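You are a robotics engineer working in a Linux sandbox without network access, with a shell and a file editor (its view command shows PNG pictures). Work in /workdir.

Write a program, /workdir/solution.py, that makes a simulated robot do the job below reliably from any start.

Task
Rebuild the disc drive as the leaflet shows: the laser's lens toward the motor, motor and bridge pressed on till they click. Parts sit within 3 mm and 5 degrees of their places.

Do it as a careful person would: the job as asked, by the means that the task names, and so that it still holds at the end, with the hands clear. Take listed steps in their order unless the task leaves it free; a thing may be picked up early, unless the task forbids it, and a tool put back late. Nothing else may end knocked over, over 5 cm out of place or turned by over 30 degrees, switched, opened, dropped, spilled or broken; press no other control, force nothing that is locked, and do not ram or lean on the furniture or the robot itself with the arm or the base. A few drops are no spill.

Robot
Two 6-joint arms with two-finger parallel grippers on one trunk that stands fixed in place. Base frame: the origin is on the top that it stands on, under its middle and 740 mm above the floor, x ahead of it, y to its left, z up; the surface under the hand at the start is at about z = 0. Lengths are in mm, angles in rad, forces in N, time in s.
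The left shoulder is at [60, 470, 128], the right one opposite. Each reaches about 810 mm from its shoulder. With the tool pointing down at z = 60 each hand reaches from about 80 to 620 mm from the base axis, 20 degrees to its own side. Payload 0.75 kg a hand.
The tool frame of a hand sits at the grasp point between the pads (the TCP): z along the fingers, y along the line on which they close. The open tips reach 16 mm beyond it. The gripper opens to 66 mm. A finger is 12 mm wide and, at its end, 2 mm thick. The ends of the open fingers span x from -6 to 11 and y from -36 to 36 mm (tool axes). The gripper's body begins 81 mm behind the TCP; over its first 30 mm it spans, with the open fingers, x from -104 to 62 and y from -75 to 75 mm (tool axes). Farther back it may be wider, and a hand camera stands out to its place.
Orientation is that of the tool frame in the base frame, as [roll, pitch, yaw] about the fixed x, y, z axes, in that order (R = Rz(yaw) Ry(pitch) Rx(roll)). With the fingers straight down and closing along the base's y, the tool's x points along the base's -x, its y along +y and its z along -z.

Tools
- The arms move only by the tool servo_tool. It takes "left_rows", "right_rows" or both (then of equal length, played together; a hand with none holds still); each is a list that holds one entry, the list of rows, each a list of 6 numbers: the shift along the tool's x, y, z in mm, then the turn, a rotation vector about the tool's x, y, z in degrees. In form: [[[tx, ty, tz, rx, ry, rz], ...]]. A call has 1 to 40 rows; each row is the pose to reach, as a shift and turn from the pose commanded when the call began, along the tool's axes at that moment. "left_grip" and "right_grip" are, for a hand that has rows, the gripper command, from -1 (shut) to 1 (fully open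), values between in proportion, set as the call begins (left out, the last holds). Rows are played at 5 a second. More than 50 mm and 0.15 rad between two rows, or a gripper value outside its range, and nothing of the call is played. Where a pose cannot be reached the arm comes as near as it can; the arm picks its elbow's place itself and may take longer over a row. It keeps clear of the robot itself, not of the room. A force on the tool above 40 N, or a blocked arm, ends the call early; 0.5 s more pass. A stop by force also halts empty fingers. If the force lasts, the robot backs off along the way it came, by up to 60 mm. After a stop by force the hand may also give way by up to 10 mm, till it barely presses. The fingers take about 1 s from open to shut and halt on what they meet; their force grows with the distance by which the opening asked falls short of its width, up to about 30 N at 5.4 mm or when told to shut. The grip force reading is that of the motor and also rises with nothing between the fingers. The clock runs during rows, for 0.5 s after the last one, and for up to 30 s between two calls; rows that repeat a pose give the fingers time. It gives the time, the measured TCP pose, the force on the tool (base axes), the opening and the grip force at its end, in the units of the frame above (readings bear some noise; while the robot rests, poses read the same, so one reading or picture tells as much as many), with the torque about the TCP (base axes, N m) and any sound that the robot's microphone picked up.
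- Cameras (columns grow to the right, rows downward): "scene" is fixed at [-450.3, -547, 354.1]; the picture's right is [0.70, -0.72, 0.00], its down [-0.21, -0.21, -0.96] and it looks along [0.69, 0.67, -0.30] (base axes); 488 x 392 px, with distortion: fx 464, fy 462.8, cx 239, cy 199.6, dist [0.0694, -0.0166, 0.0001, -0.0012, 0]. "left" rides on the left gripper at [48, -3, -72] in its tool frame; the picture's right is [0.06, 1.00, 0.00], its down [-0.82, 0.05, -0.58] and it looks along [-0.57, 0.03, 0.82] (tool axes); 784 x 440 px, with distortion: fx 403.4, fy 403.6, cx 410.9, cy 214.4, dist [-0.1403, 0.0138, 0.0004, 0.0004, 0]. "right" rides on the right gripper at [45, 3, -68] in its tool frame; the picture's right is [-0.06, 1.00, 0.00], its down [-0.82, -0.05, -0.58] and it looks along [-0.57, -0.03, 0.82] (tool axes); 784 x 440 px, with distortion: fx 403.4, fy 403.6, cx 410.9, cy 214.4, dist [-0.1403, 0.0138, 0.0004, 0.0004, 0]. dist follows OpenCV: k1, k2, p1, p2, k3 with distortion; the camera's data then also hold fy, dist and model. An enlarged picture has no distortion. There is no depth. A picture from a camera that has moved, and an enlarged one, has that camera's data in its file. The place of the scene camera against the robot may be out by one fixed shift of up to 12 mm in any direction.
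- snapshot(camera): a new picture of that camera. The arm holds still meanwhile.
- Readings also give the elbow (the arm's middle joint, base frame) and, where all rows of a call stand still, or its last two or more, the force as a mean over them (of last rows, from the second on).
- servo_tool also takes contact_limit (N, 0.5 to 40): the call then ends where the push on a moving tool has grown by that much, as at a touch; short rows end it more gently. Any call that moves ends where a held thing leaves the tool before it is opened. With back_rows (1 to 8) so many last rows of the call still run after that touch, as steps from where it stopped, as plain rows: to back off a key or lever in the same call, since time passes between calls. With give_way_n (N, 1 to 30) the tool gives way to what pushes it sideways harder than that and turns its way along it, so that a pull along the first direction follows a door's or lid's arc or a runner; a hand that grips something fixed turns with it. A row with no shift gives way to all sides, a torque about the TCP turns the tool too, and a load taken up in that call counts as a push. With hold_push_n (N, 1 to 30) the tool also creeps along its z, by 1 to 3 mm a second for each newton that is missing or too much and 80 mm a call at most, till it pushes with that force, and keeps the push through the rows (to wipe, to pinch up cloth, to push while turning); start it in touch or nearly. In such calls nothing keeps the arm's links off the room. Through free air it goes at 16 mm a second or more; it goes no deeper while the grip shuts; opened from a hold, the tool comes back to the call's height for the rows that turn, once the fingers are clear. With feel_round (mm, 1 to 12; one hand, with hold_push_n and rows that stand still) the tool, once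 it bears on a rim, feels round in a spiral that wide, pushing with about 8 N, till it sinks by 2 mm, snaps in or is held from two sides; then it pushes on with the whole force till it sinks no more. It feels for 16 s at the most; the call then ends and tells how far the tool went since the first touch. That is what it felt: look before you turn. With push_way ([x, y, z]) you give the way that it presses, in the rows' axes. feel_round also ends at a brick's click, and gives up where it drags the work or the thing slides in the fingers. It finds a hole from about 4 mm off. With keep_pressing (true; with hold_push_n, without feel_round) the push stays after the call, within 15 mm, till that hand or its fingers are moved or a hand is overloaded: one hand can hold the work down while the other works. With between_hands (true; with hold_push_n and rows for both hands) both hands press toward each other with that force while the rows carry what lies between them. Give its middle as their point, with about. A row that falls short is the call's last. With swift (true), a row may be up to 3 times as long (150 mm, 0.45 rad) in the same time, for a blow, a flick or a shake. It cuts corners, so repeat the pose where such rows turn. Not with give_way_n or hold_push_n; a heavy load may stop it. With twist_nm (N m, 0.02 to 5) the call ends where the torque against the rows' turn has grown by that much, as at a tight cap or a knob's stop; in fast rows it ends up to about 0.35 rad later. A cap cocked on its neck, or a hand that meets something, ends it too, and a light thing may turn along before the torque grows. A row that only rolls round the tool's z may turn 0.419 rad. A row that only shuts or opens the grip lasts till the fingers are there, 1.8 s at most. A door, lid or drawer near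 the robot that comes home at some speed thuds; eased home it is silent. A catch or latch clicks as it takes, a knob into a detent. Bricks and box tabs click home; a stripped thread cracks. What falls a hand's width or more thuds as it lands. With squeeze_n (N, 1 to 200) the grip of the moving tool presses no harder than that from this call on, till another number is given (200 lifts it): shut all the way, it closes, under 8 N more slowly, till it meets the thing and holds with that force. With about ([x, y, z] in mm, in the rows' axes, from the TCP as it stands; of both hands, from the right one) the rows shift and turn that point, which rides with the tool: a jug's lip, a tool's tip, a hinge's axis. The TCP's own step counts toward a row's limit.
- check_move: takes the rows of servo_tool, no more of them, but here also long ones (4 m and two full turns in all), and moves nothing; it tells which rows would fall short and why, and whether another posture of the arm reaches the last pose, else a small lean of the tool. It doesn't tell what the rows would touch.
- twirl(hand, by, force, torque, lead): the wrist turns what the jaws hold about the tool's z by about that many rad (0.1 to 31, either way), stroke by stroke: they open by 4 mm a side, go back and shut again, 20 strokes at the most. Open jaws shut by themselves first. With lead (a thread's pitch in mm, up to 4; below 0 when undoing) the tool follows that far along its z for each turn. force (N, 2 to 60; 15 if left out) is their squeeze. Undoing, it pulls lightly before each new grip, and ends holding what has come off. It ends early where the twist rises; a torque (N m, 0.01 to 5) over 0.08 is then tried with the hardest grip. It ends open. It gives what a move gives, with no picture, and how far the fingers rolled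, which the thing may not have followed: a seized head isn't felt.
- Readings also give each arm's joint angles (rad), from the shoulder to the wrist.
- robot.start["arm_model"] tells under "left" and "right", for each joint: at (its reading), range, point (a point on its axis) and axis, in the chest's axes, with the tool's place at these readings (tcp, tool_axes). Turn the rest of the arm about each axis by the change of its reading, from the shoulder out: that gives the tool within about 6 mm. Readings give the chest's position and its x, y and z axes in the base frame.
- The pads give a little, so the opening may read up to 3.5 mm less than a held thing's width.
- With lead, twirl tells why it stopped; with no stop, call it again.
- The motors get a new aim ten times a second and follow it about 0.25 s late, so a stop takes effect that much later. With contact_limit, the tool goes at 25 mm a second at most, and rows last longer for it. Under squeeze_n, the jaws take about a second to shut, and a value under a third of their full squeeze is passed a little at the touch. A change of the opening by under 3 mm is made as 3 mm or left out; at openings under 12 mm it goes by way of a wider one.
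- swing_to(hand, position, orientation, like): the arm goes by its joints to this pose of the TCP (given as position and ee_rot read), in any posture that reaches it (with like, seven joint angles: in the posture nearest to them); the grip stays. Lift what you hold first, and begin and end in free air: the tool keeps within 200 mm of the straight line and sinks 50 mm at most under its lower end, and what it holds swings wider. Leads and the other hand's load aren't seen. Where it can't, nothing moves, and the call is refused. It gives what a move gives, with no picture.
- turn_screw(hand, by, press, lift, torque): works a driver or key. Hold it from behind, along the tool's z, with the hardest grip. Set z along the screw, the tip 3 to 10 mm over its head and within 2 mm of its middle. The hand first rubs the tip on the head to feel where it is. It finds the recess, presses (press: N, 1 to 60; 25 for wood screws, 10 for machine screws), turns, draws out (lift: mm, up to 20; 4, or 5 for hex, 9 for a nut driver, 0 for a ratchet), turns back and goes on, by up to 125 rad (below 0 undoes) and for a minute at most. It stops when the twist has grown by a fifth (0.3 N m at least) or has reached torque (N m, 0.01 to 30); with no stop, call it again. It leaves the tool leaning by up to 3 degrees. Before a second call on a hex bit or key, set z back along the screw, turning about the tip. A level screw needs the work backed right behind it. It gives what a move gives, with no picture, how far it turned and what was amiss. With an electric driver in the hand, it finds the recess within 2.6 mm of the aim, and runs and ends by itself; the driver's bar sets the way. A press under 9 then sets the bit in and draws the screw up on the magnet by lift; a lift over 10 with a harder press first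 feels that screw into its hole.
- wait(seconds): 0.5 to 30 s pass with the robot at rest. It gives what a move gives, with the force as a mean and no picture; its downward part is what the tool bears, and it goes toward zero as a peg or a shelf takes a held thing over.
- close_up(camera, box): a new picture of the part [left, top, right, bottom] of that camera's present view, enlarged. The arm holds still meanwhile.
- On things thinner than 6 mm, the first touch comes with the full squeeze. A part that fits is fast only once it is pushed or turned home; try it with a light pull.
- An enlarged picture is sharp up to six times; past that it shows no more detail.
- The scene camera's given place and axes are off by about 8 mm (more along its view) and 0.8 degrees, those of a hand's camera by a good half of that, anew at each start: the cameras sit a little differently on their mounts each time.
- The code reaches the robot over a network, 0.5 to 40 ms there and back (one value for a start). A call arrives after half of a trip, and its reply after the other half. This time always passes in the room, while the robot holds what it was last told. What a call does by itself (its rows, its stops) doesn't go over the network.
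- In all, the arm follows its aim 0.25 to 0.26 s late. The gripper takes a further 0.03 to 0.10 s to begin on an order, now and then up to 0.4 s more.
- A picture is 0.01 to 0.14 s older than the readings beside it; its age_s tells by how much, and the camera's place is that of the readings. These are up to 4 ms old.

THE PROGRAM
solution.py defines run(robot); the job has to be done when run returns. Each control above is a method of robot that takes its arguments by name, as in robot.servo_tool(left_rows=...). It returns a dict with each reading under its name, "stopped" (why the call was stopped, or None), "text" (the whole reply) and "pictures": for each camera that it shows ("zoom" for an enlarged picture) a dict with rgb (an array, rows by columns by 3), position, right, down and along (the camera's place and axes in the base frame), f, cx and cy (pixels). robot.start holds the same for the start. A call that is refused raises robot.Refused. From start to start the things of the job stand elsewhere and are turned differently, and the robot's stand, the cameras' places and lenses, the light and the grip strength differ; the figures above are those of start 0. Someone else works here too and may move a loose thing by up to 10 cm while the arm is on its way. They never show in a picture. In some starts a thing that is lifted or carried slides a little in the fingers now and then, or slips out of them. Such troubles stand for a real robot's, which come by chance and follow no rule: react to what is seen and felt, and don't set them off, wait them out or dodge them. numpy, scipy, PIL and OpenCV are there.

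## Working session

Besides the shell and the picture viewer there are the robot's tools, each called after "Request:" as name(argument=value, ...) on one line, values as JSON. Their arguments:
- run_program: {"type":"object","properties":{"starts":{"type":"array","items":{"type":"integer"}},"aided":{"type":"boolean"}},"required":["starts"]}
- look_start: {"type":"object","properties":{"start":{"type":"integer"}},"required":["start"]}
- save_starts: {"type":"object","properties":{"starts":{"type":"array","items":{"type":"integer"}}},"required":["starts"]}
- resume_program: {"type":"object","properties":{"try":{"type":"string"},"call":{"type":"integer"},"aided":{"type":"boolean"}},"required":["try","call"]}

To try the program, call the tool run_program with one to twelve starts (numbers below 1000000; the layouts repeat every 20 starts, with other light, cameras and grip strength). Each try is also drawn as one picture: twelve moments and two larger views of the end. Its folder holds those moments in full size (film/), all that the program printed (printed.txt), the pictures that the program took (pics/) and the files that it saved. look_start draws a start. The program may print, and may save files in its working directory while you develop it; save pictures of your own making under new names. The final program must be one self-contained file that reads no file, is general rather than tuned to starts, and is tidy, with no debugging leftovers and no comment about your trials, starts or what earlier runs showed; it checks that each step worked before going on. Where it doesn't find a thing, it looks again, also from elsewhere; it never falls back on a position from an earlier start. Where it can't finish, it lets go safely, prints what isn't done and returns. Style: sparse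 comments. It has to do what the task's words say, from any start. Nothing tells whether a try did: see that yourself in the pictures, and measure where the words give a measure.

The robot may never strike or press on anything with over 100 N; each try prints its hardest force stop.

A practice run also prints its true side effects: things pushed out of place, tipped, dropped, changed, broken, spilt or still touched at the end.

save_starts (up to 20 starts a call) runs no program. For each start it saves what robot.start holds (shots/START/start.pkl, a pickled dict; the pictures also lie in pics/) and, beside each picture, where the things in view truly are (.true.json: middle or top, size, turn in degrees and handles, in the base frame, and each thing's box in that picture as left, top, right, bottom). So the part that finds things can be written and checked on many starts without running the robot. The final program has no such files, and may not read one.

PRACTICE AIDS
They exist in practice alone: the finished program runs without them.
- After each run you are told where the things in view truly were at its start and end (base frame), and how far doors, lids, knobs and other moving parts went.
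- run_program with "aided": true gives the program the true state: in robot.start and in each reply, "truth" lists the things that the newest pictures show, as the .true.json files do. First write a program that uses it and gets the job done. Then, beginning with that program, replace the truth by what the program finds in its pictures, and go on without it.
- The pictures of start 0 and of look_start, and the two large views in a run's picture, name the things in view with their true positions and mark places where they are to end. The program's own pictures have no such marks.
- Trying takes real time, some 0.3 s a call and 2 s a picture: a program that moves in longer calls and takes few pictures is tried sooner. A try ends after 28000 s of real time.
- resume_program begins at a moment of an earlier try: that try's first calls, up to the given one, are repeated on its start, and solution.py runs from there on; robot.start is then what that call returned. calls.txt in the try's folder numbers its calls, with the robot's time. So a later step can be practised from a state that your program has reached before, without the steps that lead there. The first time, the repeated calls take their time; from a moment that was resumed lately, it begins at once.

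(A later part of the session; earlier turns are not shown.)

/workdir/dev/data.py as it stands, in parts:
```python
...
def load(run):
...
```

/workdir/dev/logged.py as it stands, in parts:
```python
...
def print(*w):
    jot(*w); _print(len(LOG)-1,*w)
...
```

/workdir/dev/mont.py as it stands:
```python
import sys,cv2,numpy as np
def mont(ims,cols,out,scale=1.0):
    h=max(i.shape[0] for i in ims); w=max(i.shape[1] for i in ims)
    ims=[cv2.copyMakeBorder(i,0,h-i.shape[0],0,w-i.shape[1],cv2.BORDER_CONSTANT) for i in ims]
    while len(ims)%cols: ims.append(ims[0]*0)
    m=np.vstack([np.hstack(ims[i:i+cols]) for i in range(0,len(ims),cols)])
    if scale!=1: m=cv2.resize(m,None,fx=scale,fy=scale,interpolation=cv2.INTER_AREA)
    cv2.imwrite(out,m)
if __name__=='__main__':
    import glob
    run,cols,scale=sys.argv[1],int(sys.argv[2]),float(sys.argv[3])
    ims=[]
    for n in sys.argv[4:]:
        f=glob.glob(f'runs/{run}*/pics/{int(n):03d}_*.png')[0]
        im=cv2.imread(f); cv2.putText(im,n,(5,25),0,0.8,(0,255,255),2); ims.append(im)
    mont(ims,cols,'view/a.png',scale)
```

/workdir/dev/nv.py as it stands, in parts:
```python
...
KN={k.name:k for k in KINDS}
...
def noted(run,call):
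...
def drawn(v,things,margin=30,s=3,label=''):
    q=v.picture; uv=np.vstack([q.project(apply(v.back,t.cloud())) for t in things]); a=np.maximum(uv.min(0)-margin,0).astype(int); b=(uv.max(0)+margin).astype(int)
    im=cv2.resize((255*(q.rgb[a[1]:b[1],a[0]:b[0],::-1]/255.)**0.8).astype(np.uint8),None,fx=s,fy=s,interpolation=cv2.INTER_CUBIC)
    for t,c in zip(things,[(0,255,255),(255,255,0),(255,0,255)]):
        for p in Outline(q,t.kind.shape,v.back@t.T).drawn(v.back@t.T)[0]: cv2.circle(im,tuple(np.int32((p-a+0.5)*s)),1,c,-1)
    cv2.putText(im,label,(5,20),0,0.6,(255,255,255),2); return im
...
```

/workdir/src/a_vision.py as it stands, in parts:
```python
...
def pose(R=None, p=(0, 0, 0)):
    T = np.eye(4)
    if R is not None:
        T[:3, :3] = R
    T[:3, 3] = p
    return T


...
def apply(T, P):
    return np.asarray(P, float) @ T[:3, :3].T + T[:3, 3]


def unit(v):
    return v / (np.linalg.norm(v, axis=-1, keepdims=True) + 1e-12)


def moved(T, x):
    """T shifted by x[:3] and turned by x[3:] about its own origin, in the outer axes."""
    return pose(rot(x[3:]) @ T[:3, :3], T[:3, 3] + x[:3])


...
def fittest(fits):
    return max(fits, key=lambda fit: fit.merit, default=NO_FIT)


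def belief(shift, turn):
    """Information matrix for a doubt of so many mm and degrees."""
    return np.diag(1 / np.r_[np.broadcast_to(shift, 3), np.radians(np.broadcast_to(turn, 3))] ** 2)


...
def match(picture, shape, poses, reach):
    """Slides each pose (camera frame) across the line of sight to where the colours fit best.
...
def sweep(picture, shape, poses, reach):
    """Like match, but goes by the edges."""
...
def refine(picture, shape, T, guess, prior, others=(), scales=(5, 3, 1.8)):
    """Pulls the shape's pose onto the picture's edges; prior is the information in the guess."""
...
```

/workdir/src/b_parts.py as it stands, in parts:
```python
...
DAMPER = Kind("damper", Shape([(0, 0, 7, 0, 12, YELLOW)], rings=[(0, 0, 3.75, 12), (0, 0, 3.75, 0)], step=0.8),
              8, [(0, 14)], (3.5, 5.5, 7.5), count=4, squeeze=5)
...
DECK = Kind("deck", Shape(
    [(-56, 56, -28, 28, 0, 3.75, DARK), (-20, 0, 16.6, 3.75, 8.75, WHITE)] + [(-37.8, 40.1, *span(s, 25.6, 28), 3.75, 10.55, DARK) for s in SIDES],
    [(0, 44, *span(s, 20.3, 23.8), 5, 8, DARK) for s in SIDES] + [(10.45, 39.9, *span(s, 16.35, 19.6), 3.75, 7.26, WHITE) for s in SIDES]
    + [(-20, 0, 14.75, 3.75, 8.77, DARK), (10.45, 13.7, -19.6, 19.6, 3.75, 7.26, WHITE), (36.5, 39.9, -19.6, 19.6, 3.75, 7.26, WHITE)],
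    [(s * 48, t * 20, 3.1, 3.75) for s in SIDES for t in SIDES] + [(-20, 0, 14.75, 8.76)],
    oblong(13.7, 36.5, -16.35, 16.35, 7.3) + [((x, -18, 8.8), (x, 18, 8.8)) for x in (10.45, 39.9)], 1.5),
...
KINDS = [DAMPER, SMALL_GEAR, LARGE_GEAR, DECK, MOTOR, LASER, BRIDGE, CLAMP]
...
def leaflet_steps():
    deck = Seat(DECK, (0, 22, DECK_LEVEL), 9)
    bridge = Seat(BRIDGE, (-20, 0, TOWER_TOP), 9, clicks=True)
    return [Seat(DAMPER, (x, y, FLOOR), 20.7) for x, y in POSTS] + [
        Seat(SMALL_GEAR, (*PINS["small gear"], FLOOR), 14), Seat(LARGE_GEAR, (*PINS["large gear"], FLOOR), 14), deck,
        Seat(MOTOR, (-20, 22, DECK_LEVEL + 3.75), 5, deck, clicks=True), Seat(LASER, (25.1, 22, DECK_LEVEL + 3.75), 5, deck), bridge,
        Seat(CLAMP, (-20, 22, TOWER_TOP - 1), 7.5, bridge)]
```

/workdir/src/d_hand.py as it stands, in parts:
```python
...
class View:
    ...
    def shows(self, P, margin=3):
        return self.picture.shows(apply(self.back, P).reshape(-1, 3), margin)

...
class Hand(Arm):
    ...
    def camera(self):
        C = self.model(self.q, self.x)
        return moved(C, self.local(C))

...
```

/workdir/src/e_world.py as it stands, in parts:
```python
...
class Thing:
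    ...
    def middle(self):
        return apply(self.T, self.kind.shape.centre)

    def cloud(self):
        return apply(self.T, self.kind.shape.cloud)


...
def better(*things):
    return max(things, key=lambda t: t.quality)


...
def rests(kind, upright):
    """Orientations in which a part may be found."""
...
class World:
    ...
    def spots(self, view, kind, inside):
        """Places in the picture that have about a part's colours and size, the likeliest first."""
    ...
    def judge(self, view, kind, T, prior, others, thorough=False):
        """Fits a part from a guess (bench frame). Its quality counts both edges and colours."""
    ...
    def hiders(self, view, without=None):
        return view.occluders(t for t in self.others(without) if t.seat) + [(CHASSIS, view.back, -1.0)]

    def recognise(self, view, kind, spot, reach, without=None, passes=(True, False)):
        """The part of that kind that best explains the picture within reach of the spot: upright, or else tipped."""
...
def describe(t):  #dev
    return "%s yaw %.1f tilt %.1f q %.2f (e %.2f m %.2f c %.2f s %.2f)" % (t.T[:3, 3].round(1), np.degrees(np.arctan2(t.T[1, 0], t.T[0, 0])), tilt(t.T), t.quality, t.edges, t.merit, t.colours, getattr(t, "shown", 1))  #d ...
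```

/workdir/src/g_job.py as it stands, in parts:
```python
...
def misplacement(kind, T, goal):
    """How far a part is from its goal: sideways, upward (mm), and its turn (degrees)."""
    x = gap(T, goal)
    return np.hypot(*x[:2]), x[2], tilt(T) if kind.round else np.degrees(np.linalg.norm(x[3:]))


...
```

View /workdir/view/a.png

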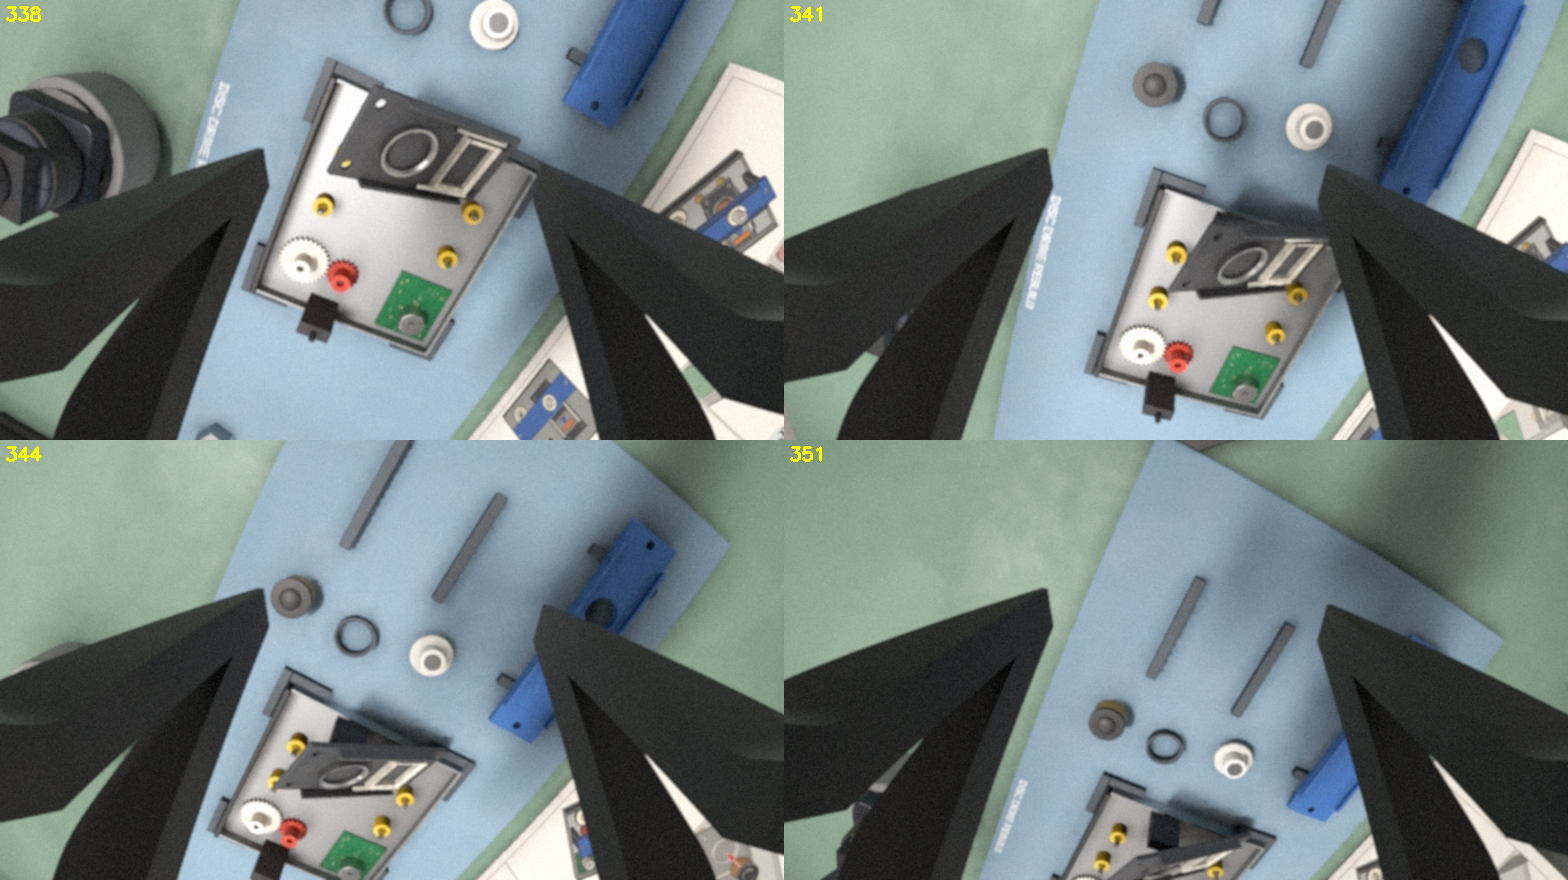

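```bash
cd /workdir/dev; cat > t_sit.py <<'E'
"""tight and free fits at the seat: for the part just fitted, and for the next parts (seat still empty)"""
from nv import *
import collections
from multiprocessing import Pool
def one(run):
    out=[]
    d=glob.glob(f'/workdir/runs/{run}*')[0]; seats=leaflet_steps()
    for l in open(d+'/notes.txt'):
        m=re.match(r'(\d+) verify ([a-z ]+) \[([^\]]*)\]',l)
        if not m: continue
        c,k,p=int(m[1]),KN[m[2]],np.array(m[3].split(),float)
        if k is DAMPER and c%3: continue
        try: v,W=noted(run,c)
        except Exception as e: continue
        i=min((i for i,s in enumerate(seats) if s.kind is k),key=lambda i:np.linalg.norm(seats[i].T[:3,3]-p))
        me=min([x for x in W.things if x.kind is k and not x.seat],key=lambda x:np.linalg.norm(x.T[:3,3]-p),default=None)
        for j,label in ((i,'there'),(i+1,'empty')):
            if j>=len(seats): continue
            s=seats[j]
            if label=='empty':
                if me: me.seat=seats[0]; me.T=seats[i].T
                me=None
                if not v.shows(apply(s.T,s.kind.shape.centre)[None],20).all(): continue
            H=W.hiders(v,me)
            free=W.judge(v,s.kind,s.T,belief([2,2,1.5],[1.5,1.5,4]),H,thorough=True)
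            tight=W.judge(v,s.kind,s.T,belief(0.5,0.4),H)
            r=[run,c,s.kind.name,label]
            for t in (free,tight): r+=[t.edges,t.merit,t.colours,*misplacement(s.kind,t.T,s.T)]
            out.append(r)
    return out
from g_job import misplacement
if __name__=='__main__':
    runs=[os.path.basename(d) for pat in sys.argv[1:] for d in sorted(glob.glob('/workdir/runs/'+pat+'*'))]
    R=sum(Pool(2).map(one,runs),[])
    pickle.dump(R,open('/tmp/sit.pkl','wb'))
    for k in KINDS:
        for label in('there','empty'):
            A=np.array([r[4:] for r in R if r[2]==k.name and r[3]==label])
            if len(A):
                print(k.name,label,len(A)); 
                for nm,o in(('free',0),('tight',6)):
                    print('   ',nm,*['%s %s'%(n,np.percentile(A[:,o+i],[0,50,100]).round(2)) for i,n in enumerate(['e','m','c','aside','up','turn'])])
    for r in R:
        if r[0].endswith('1034') and r[2]=='motor': print(r[:4],np.round(r[4:],2))
E
time timeout 560 python3 t_sit.py 022 019
```

```text
damper there 30
    free e [0.84 0.92 0.95] m [0.85 0.92 0.95] c [0.63 0.69 0.78] aside [0.1  0.56 0.93] up [-1.35 -0.09  0.42] turn [0.63 1.13 1.9 ]
    tight e [0.83 0.91 0.95] m [0.78 0.9  0.94] c [0.64 0.69 0.78] aside [0.12 0.55 0.76] up [-0.98 -0.15  0.24] turn [0.36 0.68 1.07]
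damper empty 7
    free e [0.21 0.26 0.7 ] m [0.2  0.22 0.66] c [0. 0. 0.] aside [4.6  5.25 9.42] up [-0.21  0.74  1.86] turn [0.48 2.42 2.74]
    tight e [0.07 0.12 0.15] m [0.03 0.09 0.11] c [0.   0.   0.01] aside [1.04 1.2  1.28] up [-0.07  0.45  0.92] turn [0.1  0.19 0.25]
small gear there 22
    free e [0.67 0.75 0.81] m [0.68 0.76 0.81] c [0.74 0.78 0.81] aside [0.35 0.54 0.85] up [-0.52 -0.22  0.44] turn [0.11 0.32 0.5 ]
    tight e [0.66 0.74 0.8 ] m [0.66 0.72 0.79] c [0.74 0.79 0.82] aside [0.31 0.53 0.81] up [-0.28 -0.13  0.25] turn [0.03 0.18 0.34]
small gear empty 4
    free e [0.09 0.1  0.13] m [0.05 0.07 0.07] c [0. 0. 0.] aside [2.84 5.73 6.61] up [-1.7  -0.63  0.05] turn [0.53 1.61 1.78]
    tight e [0.02 0.04 0.06] m [0.01 0.02 0.04] c [0. 0. 0.] aside [0.17 0.61 1.64] up [-0.47  0.14  0.52] turn [0.02 0.09 0.15]
large gear there 22
    free e [0.73 0.87 0.91] m [0.73 0.88 0.92] c [0.15 0.24 0.34] aside [0.1  0.49 1.29] up [-0.71  0.26  0.79] turn [0.31 0.66 1.  ]
    tight e [0.73 0.87 0.91] m [0.68 0.84 0.89] c [0.16 0.24 0.35] aside [0.08 0.47 1.08] up [-0.51  0.21  0.63] turn [0.25 0.48 0.71]
large gear empty 21
    free e [0.08 0.1  0.13] m [0.08 0.09 0.11] c [0.09 0.26 0.33] aside [0.54 1.28 5.12] up [-2.08 -0.22  1.41] turn [0.22 1.02 2.35]
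    tight e [0.05 0.07 0.11] m [0.04 0.06 0.08] c [0.1  0.25 0.32] aside [0.06 0.82 1.2 ] up [-0.46  0.12  0.31] turn [0.05 0.17 0.57]
deck there 20
    free e [0.8  0.91 0.95] m [0.77 0.87 0.95] c [0.16 0.26 0.32] aside [0.17 0.55 1.03] up [-0.38 -0.2   0.04] turn [0.04 0.24 0.78]
    tight e [0.79 0.91 0.95] m [0.77 0.87 0.94] c [0.16 0.27 0.32] aside [0.17 0.54 1.02] up [-0.3  -0.19  0.05] turn [0.04 0.2  0.51]
deck empty 1
    free e [0.13 0.13 0.13] m [0.12 0.12 0.12] c [0.12 0.12 0.12] aside [2.38 2.38 2.38] up [2.09 2.09 2.09] turn [2.12 2.12 2.12]
    tight e [0.09 0.09 0.09] m [0.1 0.1 0.1] c [0.12 0.12 0.12] aside [0.16 0.16 0.16] up [-0.22 -0.22 -0.22] turn [0.08 0.08 0.08]
motor there 20
    free e [0.55 0.66 0.79] m [0.5  0.66 0.77] c [0.16 0.26 0.31] aside [0.2  0.84 3.69] up [-1.5  -0.37  0.96] turn [0.07 1.11 9.66]
    tight e [0.48 0.66 0.78] m [0.46 0.64 0.77] c [0.21 0.26 0.31] aside [0.2  0.63 1.02] up [-0.59 -0.2   0.19] turn [0.03 0.18 0.38]
motor empty 18
    free e [0.6  0.65 0.76] m [0.56 0.65 0.72] c [0.13 0.21 0.27] aside [0.13 0.96 4.74] up [-1.42 -0.14  0.53] turn [0.09 0.35 3.94]
    tight e [0.31 0.47 0.72] m [0.29 0.43 0.74] c [0.05 0.14 0.27] aside [0.06 0.59 4.01] up [-1.29  0.13  1.42] turn [0.01 0.08 1.29]
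laser block there 18
    free e [0.79 0.92 0.96] m [0.8  0.87 0.94] c [0.17 0.47 0.53] aside [0.26 0.85 1.99] up [-1.13 -0.49  1.55] turn [0.34 1.73 6.53]
    tight e [0.78 0.89 0.95] m [0.72 0.82 0.93] c [0.17 0.48 0.54] aside [0.04 0.86 1.61] up [-0.84 -0.18  0.95] turn [0.22 0.75 1.49]
laser block empty 8
    free e [0.34 0.36 0.42] m [0.31 0.35 0.4 ] c [0.   0.01 0.03] aside [3.17 5.25 7.19] up [-3.16 -0.39  0.49] turn [0.7  1.04 2.48]
    tight e [0.24 0.26 0.33] m [0.19 0.22 0.28] c [0.   0.   0.04] aside [0.13 0.88 2.01] up [-0.68 -0.14  0.43] turn [0.11 0.19 0.49]
bridge there 18
    free e [0.72 0.8  0.89] m [0.74 0.81 0.89] c [0.41 0.45 0.51] aside [0.03 0.56 0.98] up [-0.62  0.01  0.44] turn [0.13 0.46 1.59]
    tight e [0.72 0.8  0.89] m [0.74 0.8  0.87] c [0.41 0.45 0.51] aside [0.11 0.49 0.95] up [-0.58 -0.01  0.3 ] turn [0.12 0.27 0.7 ]
bridge empty 8
    free e [0.25 0.3  0.34] m [0.2  0.26 0.32] c [0. 0. 0.] aside [1.62 2.65 6.08] up [-2.74 -0.9   2.4 ] turn [1.6  2.56 3.82]
    tight e [0.17 0.19 0.23] m [0.11 0.15 0.2 ] c [0. 0. 0.] aside [0.25 0.52 0.75] up [-1.42 -0.19  0.75] turn [0.18 0.36 0.88]
disc clamp there 18
    free e [0.82 0.86 0.88] m [0.81 0.86 0.88] c [0.73 0.8  0.83] aside [0.33 0.88 1.35] up [-4.19 -3.12 -0.15] turn [0.59 1.08 1.69]
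    tight e [0.79 0.84 0.87] m [0.69 0.79 0.87] c [0.73 0.81 0.83] aside [0.16 0.76 1.31] up [-2.94 -1.29  0.01] turn [0.38 0.54 0.95]
disc clamp empty 10
    free e [0.34 0.37 0.46] m [0.31 0.37 0.44] c [0.21 0.31 0.32] aside [0.59 3.75 4.87] up [-4.5  -1.31  1.8 ] turn [0.99 3.1  5.42]
    tight e [0.12 0.18 0.23] m [0.11 0.15 0.19] c [0.31 0.32 0.32] aside [0.07 0.91 1.63] up [-0.4  -0.15  0.17] turn [0.01 0.25 0.44]
['022_start1034', 394, 'motor', 'empty'] [0.61 0.62 0.27 0.13 0.19 0.42 0.59 0.6  0.27 0.06 0.15 0.01]
['022_start1034', 425, 'motor', 'there'] [ 0.56  0.5   0.16  3.69 -1.5   9.66  0.48  0.46  0.24  0.57 -0.46  0.32]
real	1m8.653s
user	2m2.173s
sys	0m2.442s
```

```bash
cd /workdir/dev; cp -r ../src old/src_022; python3 - <<'E'
import pickle,numpy as np
R=pickle.load(open('/tmp/sit.pkl','rb'))
for k in ('laser block','motor','disc clamp','damper','bridge','deck'):
    A=np.array([r[4:] for r in R if r[2]==k and r[3]=='there']); print(k,np.sort(A[:,0]-A[:,6]).round(2)[-8:])
E
cat > t_1026.py <<'E'
from nv import *
for c in (338,341,344,347):
    v,W=noted('022_start1026',c)
    W.things=[t for t in W.things if t.kind is not DECK]
    for spot in ([6,22,22],[0,60,22]):
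        t0=time.time(); s=W.recognise(v,DECK,np.array(spot,float),60,passes=[False]); print(c,spot,describe(s),s.middle(),'%.0fs'%(time.time()-t0))
    print(W.spots(v,DECK,True)[:5])
E
python3 t_1026.py
```

```text
laser block [0.01 0.02 0.02 0.02 0.02 0.02 0.09 0.16]
motor [0.   0.   0.   0.   0.01 0.01 0.01 0.08]
disc clamp [0.02 0.02 0.03 0.03 0.04 0.04 0.04 0.05]
damper [0.01 0.01 0.01 0.01 0.01 0.01 0.01 0.05]
bridge [0.   0.   0.   0.   0.01 0.01 0.01 0.01]
deck [0. 0. 0. 0. 0. 0. 0. 0.]
338 [6, 22, 22] [-17.3  50.4  42.8] yaw 7.1 tilt 72.0 q 0.13 (e 0.28 m 0.35 c 0.26 s 1.00) [-16.55  45.48  44.43] 5s
338 [0, 60, 22] [ 2.3 69.6 27.9] yaw 3.9 tilt 24.0 q 0.29 (e 0.49 m 0.46 c 0.36 s 1.09) [ 4.36 70.06 32.68] 7s
[[ -57.48  -67.32   15.27]
 [  54.9    72.54   15.27]
 [ -59.98   70.04   15.27]
 [-199.84  -24.86   15.27]
 [-282.25  -94.79   15.27]]
341 [6, 22, 22] [-24.3 -47.3  47.7] yaw 173.3 tilt 51.3 q 0.31 (e 0.52 m 0.48 c 0.29 s 1.00) [-24.38 -51.41  51.03] 5s
341 [0, 60, 22] [53.2 15.  36.8] yaw 84.6 tilt 64.4 q 0.14 (e 0.30 m 0.28 c 0.24 s 0.87) [57.96 14.7  39.04] 3s
[[-57.53 -67.26  15.27]
 [-60.03  70.1   15.27]
 [  2.41 157.51  15.27]
 [ 32.38  70.1   15.27]
 [-99.99 147.52  15.27]]
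344 [6, 22, 22] [ 4.6 44.3 26.1] yaw 34.0 tilt 56.4 q 0.18 (e 0.57 m 0.55 c 0.18 s 0.71) [ 7.05 40.64 29.  ] 4s
344 [0, 60, 22] [-1.3 56.9 36.9] yaw 29.7 tilt 64.4 q 0.09 (e 0.46 m 0.43 c 0.12 s 0.94) [ 1.27 52.91 39.13] 3s
[[-57.51 -67.19  15.27]
 [ 57.37  70.17  15.27]
 [-62.5   70.17  15.27]
 [  2.43 157.58  15.27]
 [-99.97 145.09  15.27]]
347 [6, 22, 22] [ 6. 22. 22.] yaw 0.0 tilt 0.0 q 0.00 (e 0.00 m 0.00 c 0.00 s 0.00) [ 6.   22.   27.27] 2s
347 [0, 60, 22] [ 0. 60. 22.] yaw 0.0 tilt 0.0 q 0.00 (e 0.00 m 0.00 c 0.00 s 0.00) [ 0.   60.   27.27] 2s
[[-137.35 -404.57   15.28]
 [ -69.93  -79.95   15.28]
 [-197.28  -40.     15.28]
 [-262.2     4.95   15.28]
 [-319.63   -5.04   15.28]]
```

```bash
cd /workdir/dev; cat > t_1026b.py <<'E'
from nv import *
for c in (338,341):
    v,W=noted('022_start1026',c)
    W.things=[t for t in W.things if t.kind is not DECK]
    others=W.hiders(v); eye=v.camera[:3,3]
    for base in ([6,22,22],[54.9,72.5,15.3]):
      for z in (22,37,52):
        base=np.array(base,float); spot=eye+(base-eye)*(z-eye[2])/(base[2]-eye[2])
        poses=[v.back@pose(R,spot-R@DECK.shape.centre) for R in rests(DECK,False)]
        t0=time.time(); S=sweep(v.picture,DECK.shape,poses,60)[:5]
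        out=[W.judge(v,DECK,v.camera@T,belief([6,6,8],15),others) for s,T in S]
        b=better(*out); b=better(b,W.judge(v,DECK,b.T,belief(5,4),others,thorough=True))
        print(c,base,z,[round(s,2) for s,_ in S],describe(b),b.middle(),'low %.1f'%b.cloud()[:,2].min(),'%.0fs'%(time.time()-t0))
E
python3 t_1026b.py
```

```text
338 [ 6. 22. 22.] 22 [0.7, 0.7, 0.69, 0.69, 0.68] [ 7.  52.9 12.5] yaw 23.4 tilt 87.9 q 0.08 (e 0.44 m 0.40 c 0.24 s 0.61) [ 9.04 48.05 12.69] low -34.6 5s
338 [ 6. 22. 22.] 37 [0.67, 0.67, 0.64, 0.64, 0.64] [ 4.7 69.5 22.9] yaw 4.4 tilt 17.7 q 0.23 (e 0.39 m 0.38 c 0.34 s 0.92) [ 6.22 69.91 27.88] low 4.5 4s
338 [ 6. 22. 22.] 52 [0.67, 0.64, 0.63, 0.62, 0.61] [ 2.3 69.6 27.8] yaw 3.9 tilt 24.0 q 0.29 (e 0.49 m 0.46 c 0.36 s 1.09) [ 4.36 70.06 32.65] low 3.8 4s
338 [54.9 72.5 15.3] 22 [0.7, 0.69, 0.68, 0.66, 0.65] [ 2.5 69.2 22.4] yaw 4.8 tilt 13.2 q 0.22 (e 0.37 m 0.35 c 0.36 s 0.95) [ 3.63 69.64 27.52] low 8.4 3s
338 [54.9 72.5 15.3] 37 [0.72, 0.71, 0.71, 0.68, 0.66] [ 2.4 69.6 27.7] yaw 3.9 tilt 24.4 q 0.28 (e 0.50 m 0.47 c 0.36 s 1.09) [ 4.53 70.07 32.51] low 3.4 3s
338 [54.9 72.5 15.3] 52 [0.71, 0.7, 0.68, 0.66, 0.66] [ 3.2 69.8 30.1] yaw 4.3 tilt 20.0 q 0.28 (e 0.46 m 0.43 c 0.35 s 1.11) [ 4.98 70.31 35.04] low 9.6 3s
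341 [ 6. 22. 22.] 22 [0.7, 0.63, 0.62, 0.61, 0.61] [-27.1 -39.2  43.7] yaw 169.7 tilt 69.6 q 0.24 (e 0.46 m 0.41 c 0.23 s 0.88) [-27.68 -44.11  45.53] low 7.9 3s
341 [ 6. 22. 22.] 37 [0.68, 0.64, 0.62, 0.6, 0.58] [-16.2 -40.   45.6] yaw -179.0 tilt 65.8 q 0.26 (e 0.53 m 0.49 c 0.21 s 0.91) [-16.21 -44.86  47.73] low 18.8 3s
341 [ 6. 22. 22.] 52 [0.65, 0.62, 0.62, 0.61, 0.61] [37.4 28.  62.2] yaw 68.5 tilt 64.6 q 0.09 (e 0.26 m 0.29 c 0.20 s 0.88) [42.03 27.09 64.43] low 18.9 3s
341 [54.9 72.5 15.3] 22 [0.67, 0.66, 0.64, 0.63, 0.63] [60.7 11.8 28.6] yaw 73.8 tilt 62.0 q 0.18 (e 0.59 m 0.52 c 0.22 s 0.91) [65.38 11.66 31.06] low -16.1 3s
341 [54.9 72.5 15.3] 37 [0.62, 0.62, 0.61, 0.6, 0.6] [ 2.7 65.2 36.7] yaw 6.2 tilt 33.4 q 0.22 (e 0.43 m 0.42 c 0.31 s 0.91) [ 5.   63.46 41.14] low 3.3 4s
341 [54.9 72.5 15.3] 52 [0.61, 0.58, 0.58, 0.57, 0.56] [-2.2 72.1 47.9] yaw 2.4 tilt 35.2 q 0.29 (e 0.48 m 0.47 c 0.38 s 0.92) [ 0.49 70.68 52.2 ] low 12.0 5s
```

```bash
cd /workdir/dev; cat > t_1026c.py <<'E'
from nv import *
ims=[]
for c in (338,341,344):
    v,W=noted('022_start1026',c)
    W.things=[t for t in W.things if t.kind is not DECK]
    others=W.hiders(v); eye=v.camera[:3,3]
    for base in ([6,22,22],[54.9,72.5,15.3]):
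        base=np.array(base,float); C=[]
        for z in (22,47):
            spot=eye+(base-eye)*(z-eye[2])/(base[2]-eye[2])
            poses=[v.back@pose(R,spot-R@DECK.shape.centre) for R in rests(DECK,False)]
            C+=[W.judge(v,DECK,v.camera@T,belief([6,6,8],15),others) for s,T in sweep(v.picture,DECK.shape,poses,60)[:5]]
        b=better(*C); t0=time.time()
        print(c,base,describe(b),b.middle())
        for k in range(3):
            ray=unit(b.middle()-eye); along=b.T[:3,0]; across=b.T[:3,1]
            G=[v.back@moved(b.T,np.r_[d*ray,np.radians(a)*along+np.radians(p)*across]) for d in (-24,-12,0,12) for a in (-12,0,12) for p in (-10,0,10)]
            f=fittest(refine(v.picture,DECK.shape,g,g,belief(15,10),others,(9,5,3,1.8)) for g in G)
            b=better(b,W.judge(v,DECK,v.camera@f.T,belief(4,3),others))
            print('    ',describe(b),b.middle(),'low %.1f'%b.cloud()[:,2].min(),'%.0fs'%(time.time()-t0))
        ims.append(cv2.resize(drawn(v,[b],label=str(c)),(520,420)))
from mont import mont
mont(ims,3,'/workdir/view/a.png')
E
python3 t_1026c.py
```

```text
338 [ 6. 22. 22.] [ 2.9 69.8 28.5] yaw 4.4 tilt 18.6 q 0.22 (e 0.38 m 0.37 c 0.36 s 0.96) [ 4.52 70.19 33.47]
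     [-2.  72.5 46.5] yaw 3.3 tilt 35.3 q 0.33 (e 0.54 m 0.55 c 0.44 s 1.00) [ 0.68 71.09 50.85] low 10.6 2s
     [-2.  72.5 46.5] yaw 3.3 tilt 35.3 q 0.33 (e 0.54 m 0.55 c 0.44 s 1.00) [ 0.68 71.09 50.85] low 10.6 3s
     [-2.  72.5 46.5] yaw 3.3 tilt 35.3 q 0.33 (e 0.54 m 0.55 c 0.44 s 1.00) [ 0.68 71.09 50.85] low 10.6 5s
338 [54.9 72.5 15.3] [-0.4 69.5 31. ] yaw 4.1 tilt 21.6 q 0.27 (e 0.45 m 0.42 c 0.39 s 1.15) [ 1.45 70.02 35.92]
     [-2.  72.5 46.5] yaw 3.3 tilt 35.3 q 0.33 (e 0.54 m 0.55 c 0.44 s 1.00) [ 0.69 71.09 50.83] low 10.6 2s
     [-2.  72.6 46.5] yaw 3.3 tilt 35.3 q 0.33 (e 0.54 m 0.55 c 0.44 s 1.00) [ 0.69 71.1  50.84] low 10.6 5s
     [-2.  72.5 46.5] yaw 3.3 tilt 35.3 q 0.33 (e 0.54 m 0.55 c 0.44 s 1.00) [ 0.69 71.09 50.84] low 10.6 8s
341 [ 6. 22. 22.] [-28.1 -41.6  42.7] yaw 173.4 tilt 67.5 q 0.23 (e 0.43 m 0.37 c 0.26 s 0.89) [-28.42 -46.43  44.75]
     [-28.1 -41.6  42.7] yaw 173.4 tilt 67.5 q 0.23 (e 0.43 m 0.37 c 0.26 s 0.89) [-28.42 -46.43  44.75] low 10.6 2s
     [-28.1 -41.6  42.7] yaw 173.4 tilt 67.5 q 0.23 (e 0.43 m 0.37 c 0.26 s 0.89) [-28.42 -46.43  44.75] low 10.6 3s
     [-28.1 -41.6  42.7] yaw 173.4 tilt 67.5 q 0.23 (e 0.43 m 0.37 c 0.26 s 0.89) [-28.42 -46.43  44.75] low 10.6 5s
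341 [54.9 72.5 15.3] [-4.2 75.6 54.9] yaw 7.2 tilt 34.7 q 0.25 (e 0.42 m 0.39 c 0.33 s 0.91) [-1.76 73.88 59.28]
     [-1.7 71.4 46.3] yaw 2.4 tilt 34.8 q 0.29 (e 0.49 m 0.50 c 0.36 s 0.93) [ 0.99 70.   50.65] low 10.7 3s
     [-1.7 71.4 46.3] yaw 2.4 tilt 34.8 q 0.29 (e 0.49 m 0.50 c 0.36 s 0.93) [ 0.99 70.   50.65] low 10.7 6s
     [-1.7 71.4 46.3] yaw 2.4 tilt 34.8 q 0.29 (e 0.49 m 0.50 c 0.36 s 0.93) [ 0.99 70.   50.65] low 10.7 8s
344 [ 6. 22. 22.] [ 5.4 29.3 17.6] yaw -141.9 tilt 47.2 q 0.07 (e 0.58 m 0.53 c 0.17 s 0.71) [ 7.55 26.04 21.16]
     [ 5.4 29.3 17.6] yaw -141.9 tilt 47.2 q 0.07 (e 0.58 m 0.53 c 0.17 s 0.71) [ 7.55 26.04 21.16] low -7.4 1s
     [ 5.4 29.3 17.6] yaw -141.9 tilt 47.2 q 0.07 (e 0.58 m 0.53 c 0.17 s 0.71) [ 7.55 26.04 21.16] low -7.4 3s
     [ 5.4 29.3 17.6] yaw -141.9 tilt 47.2 q 0.07 (e 0.58 m 0.53 c 0.17 s 0.71) [ 7.55 26.04 21.16] low -7.4 4s
344 [54.9 72.5 15.3] [-0.4 72.7 42.4] yaw 14.4 tilt 32.5 q 0.15 (e 0.36 m 0.34 c 0.18 s 1.00) [ 1.65 70.74 46.88]
     [ 0.1 75.6 46.3] yaw 10.0 tilt 34.6 q 0.24 (e 0.42 m 0.39 c 0.25 s 1.00) [ 2.4  73.69 50.63] low 12.6 2s
     [-2.4 72.4 48. ] yaw 3.0 tilt 35.2 q 0.30 (e 0.50 m 0.50 c 0.30 s 1.00) [ 0.29 70.98 52.27] low 12.0 4s
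     [-2.3 71.9 47.3] yaw 3.1 tilt 35.1 q 0.30 (e 0.50 m 0.50 c 0.31 s 1.00) [ 0.44 70.55 51.65] low 11.5 6s
```

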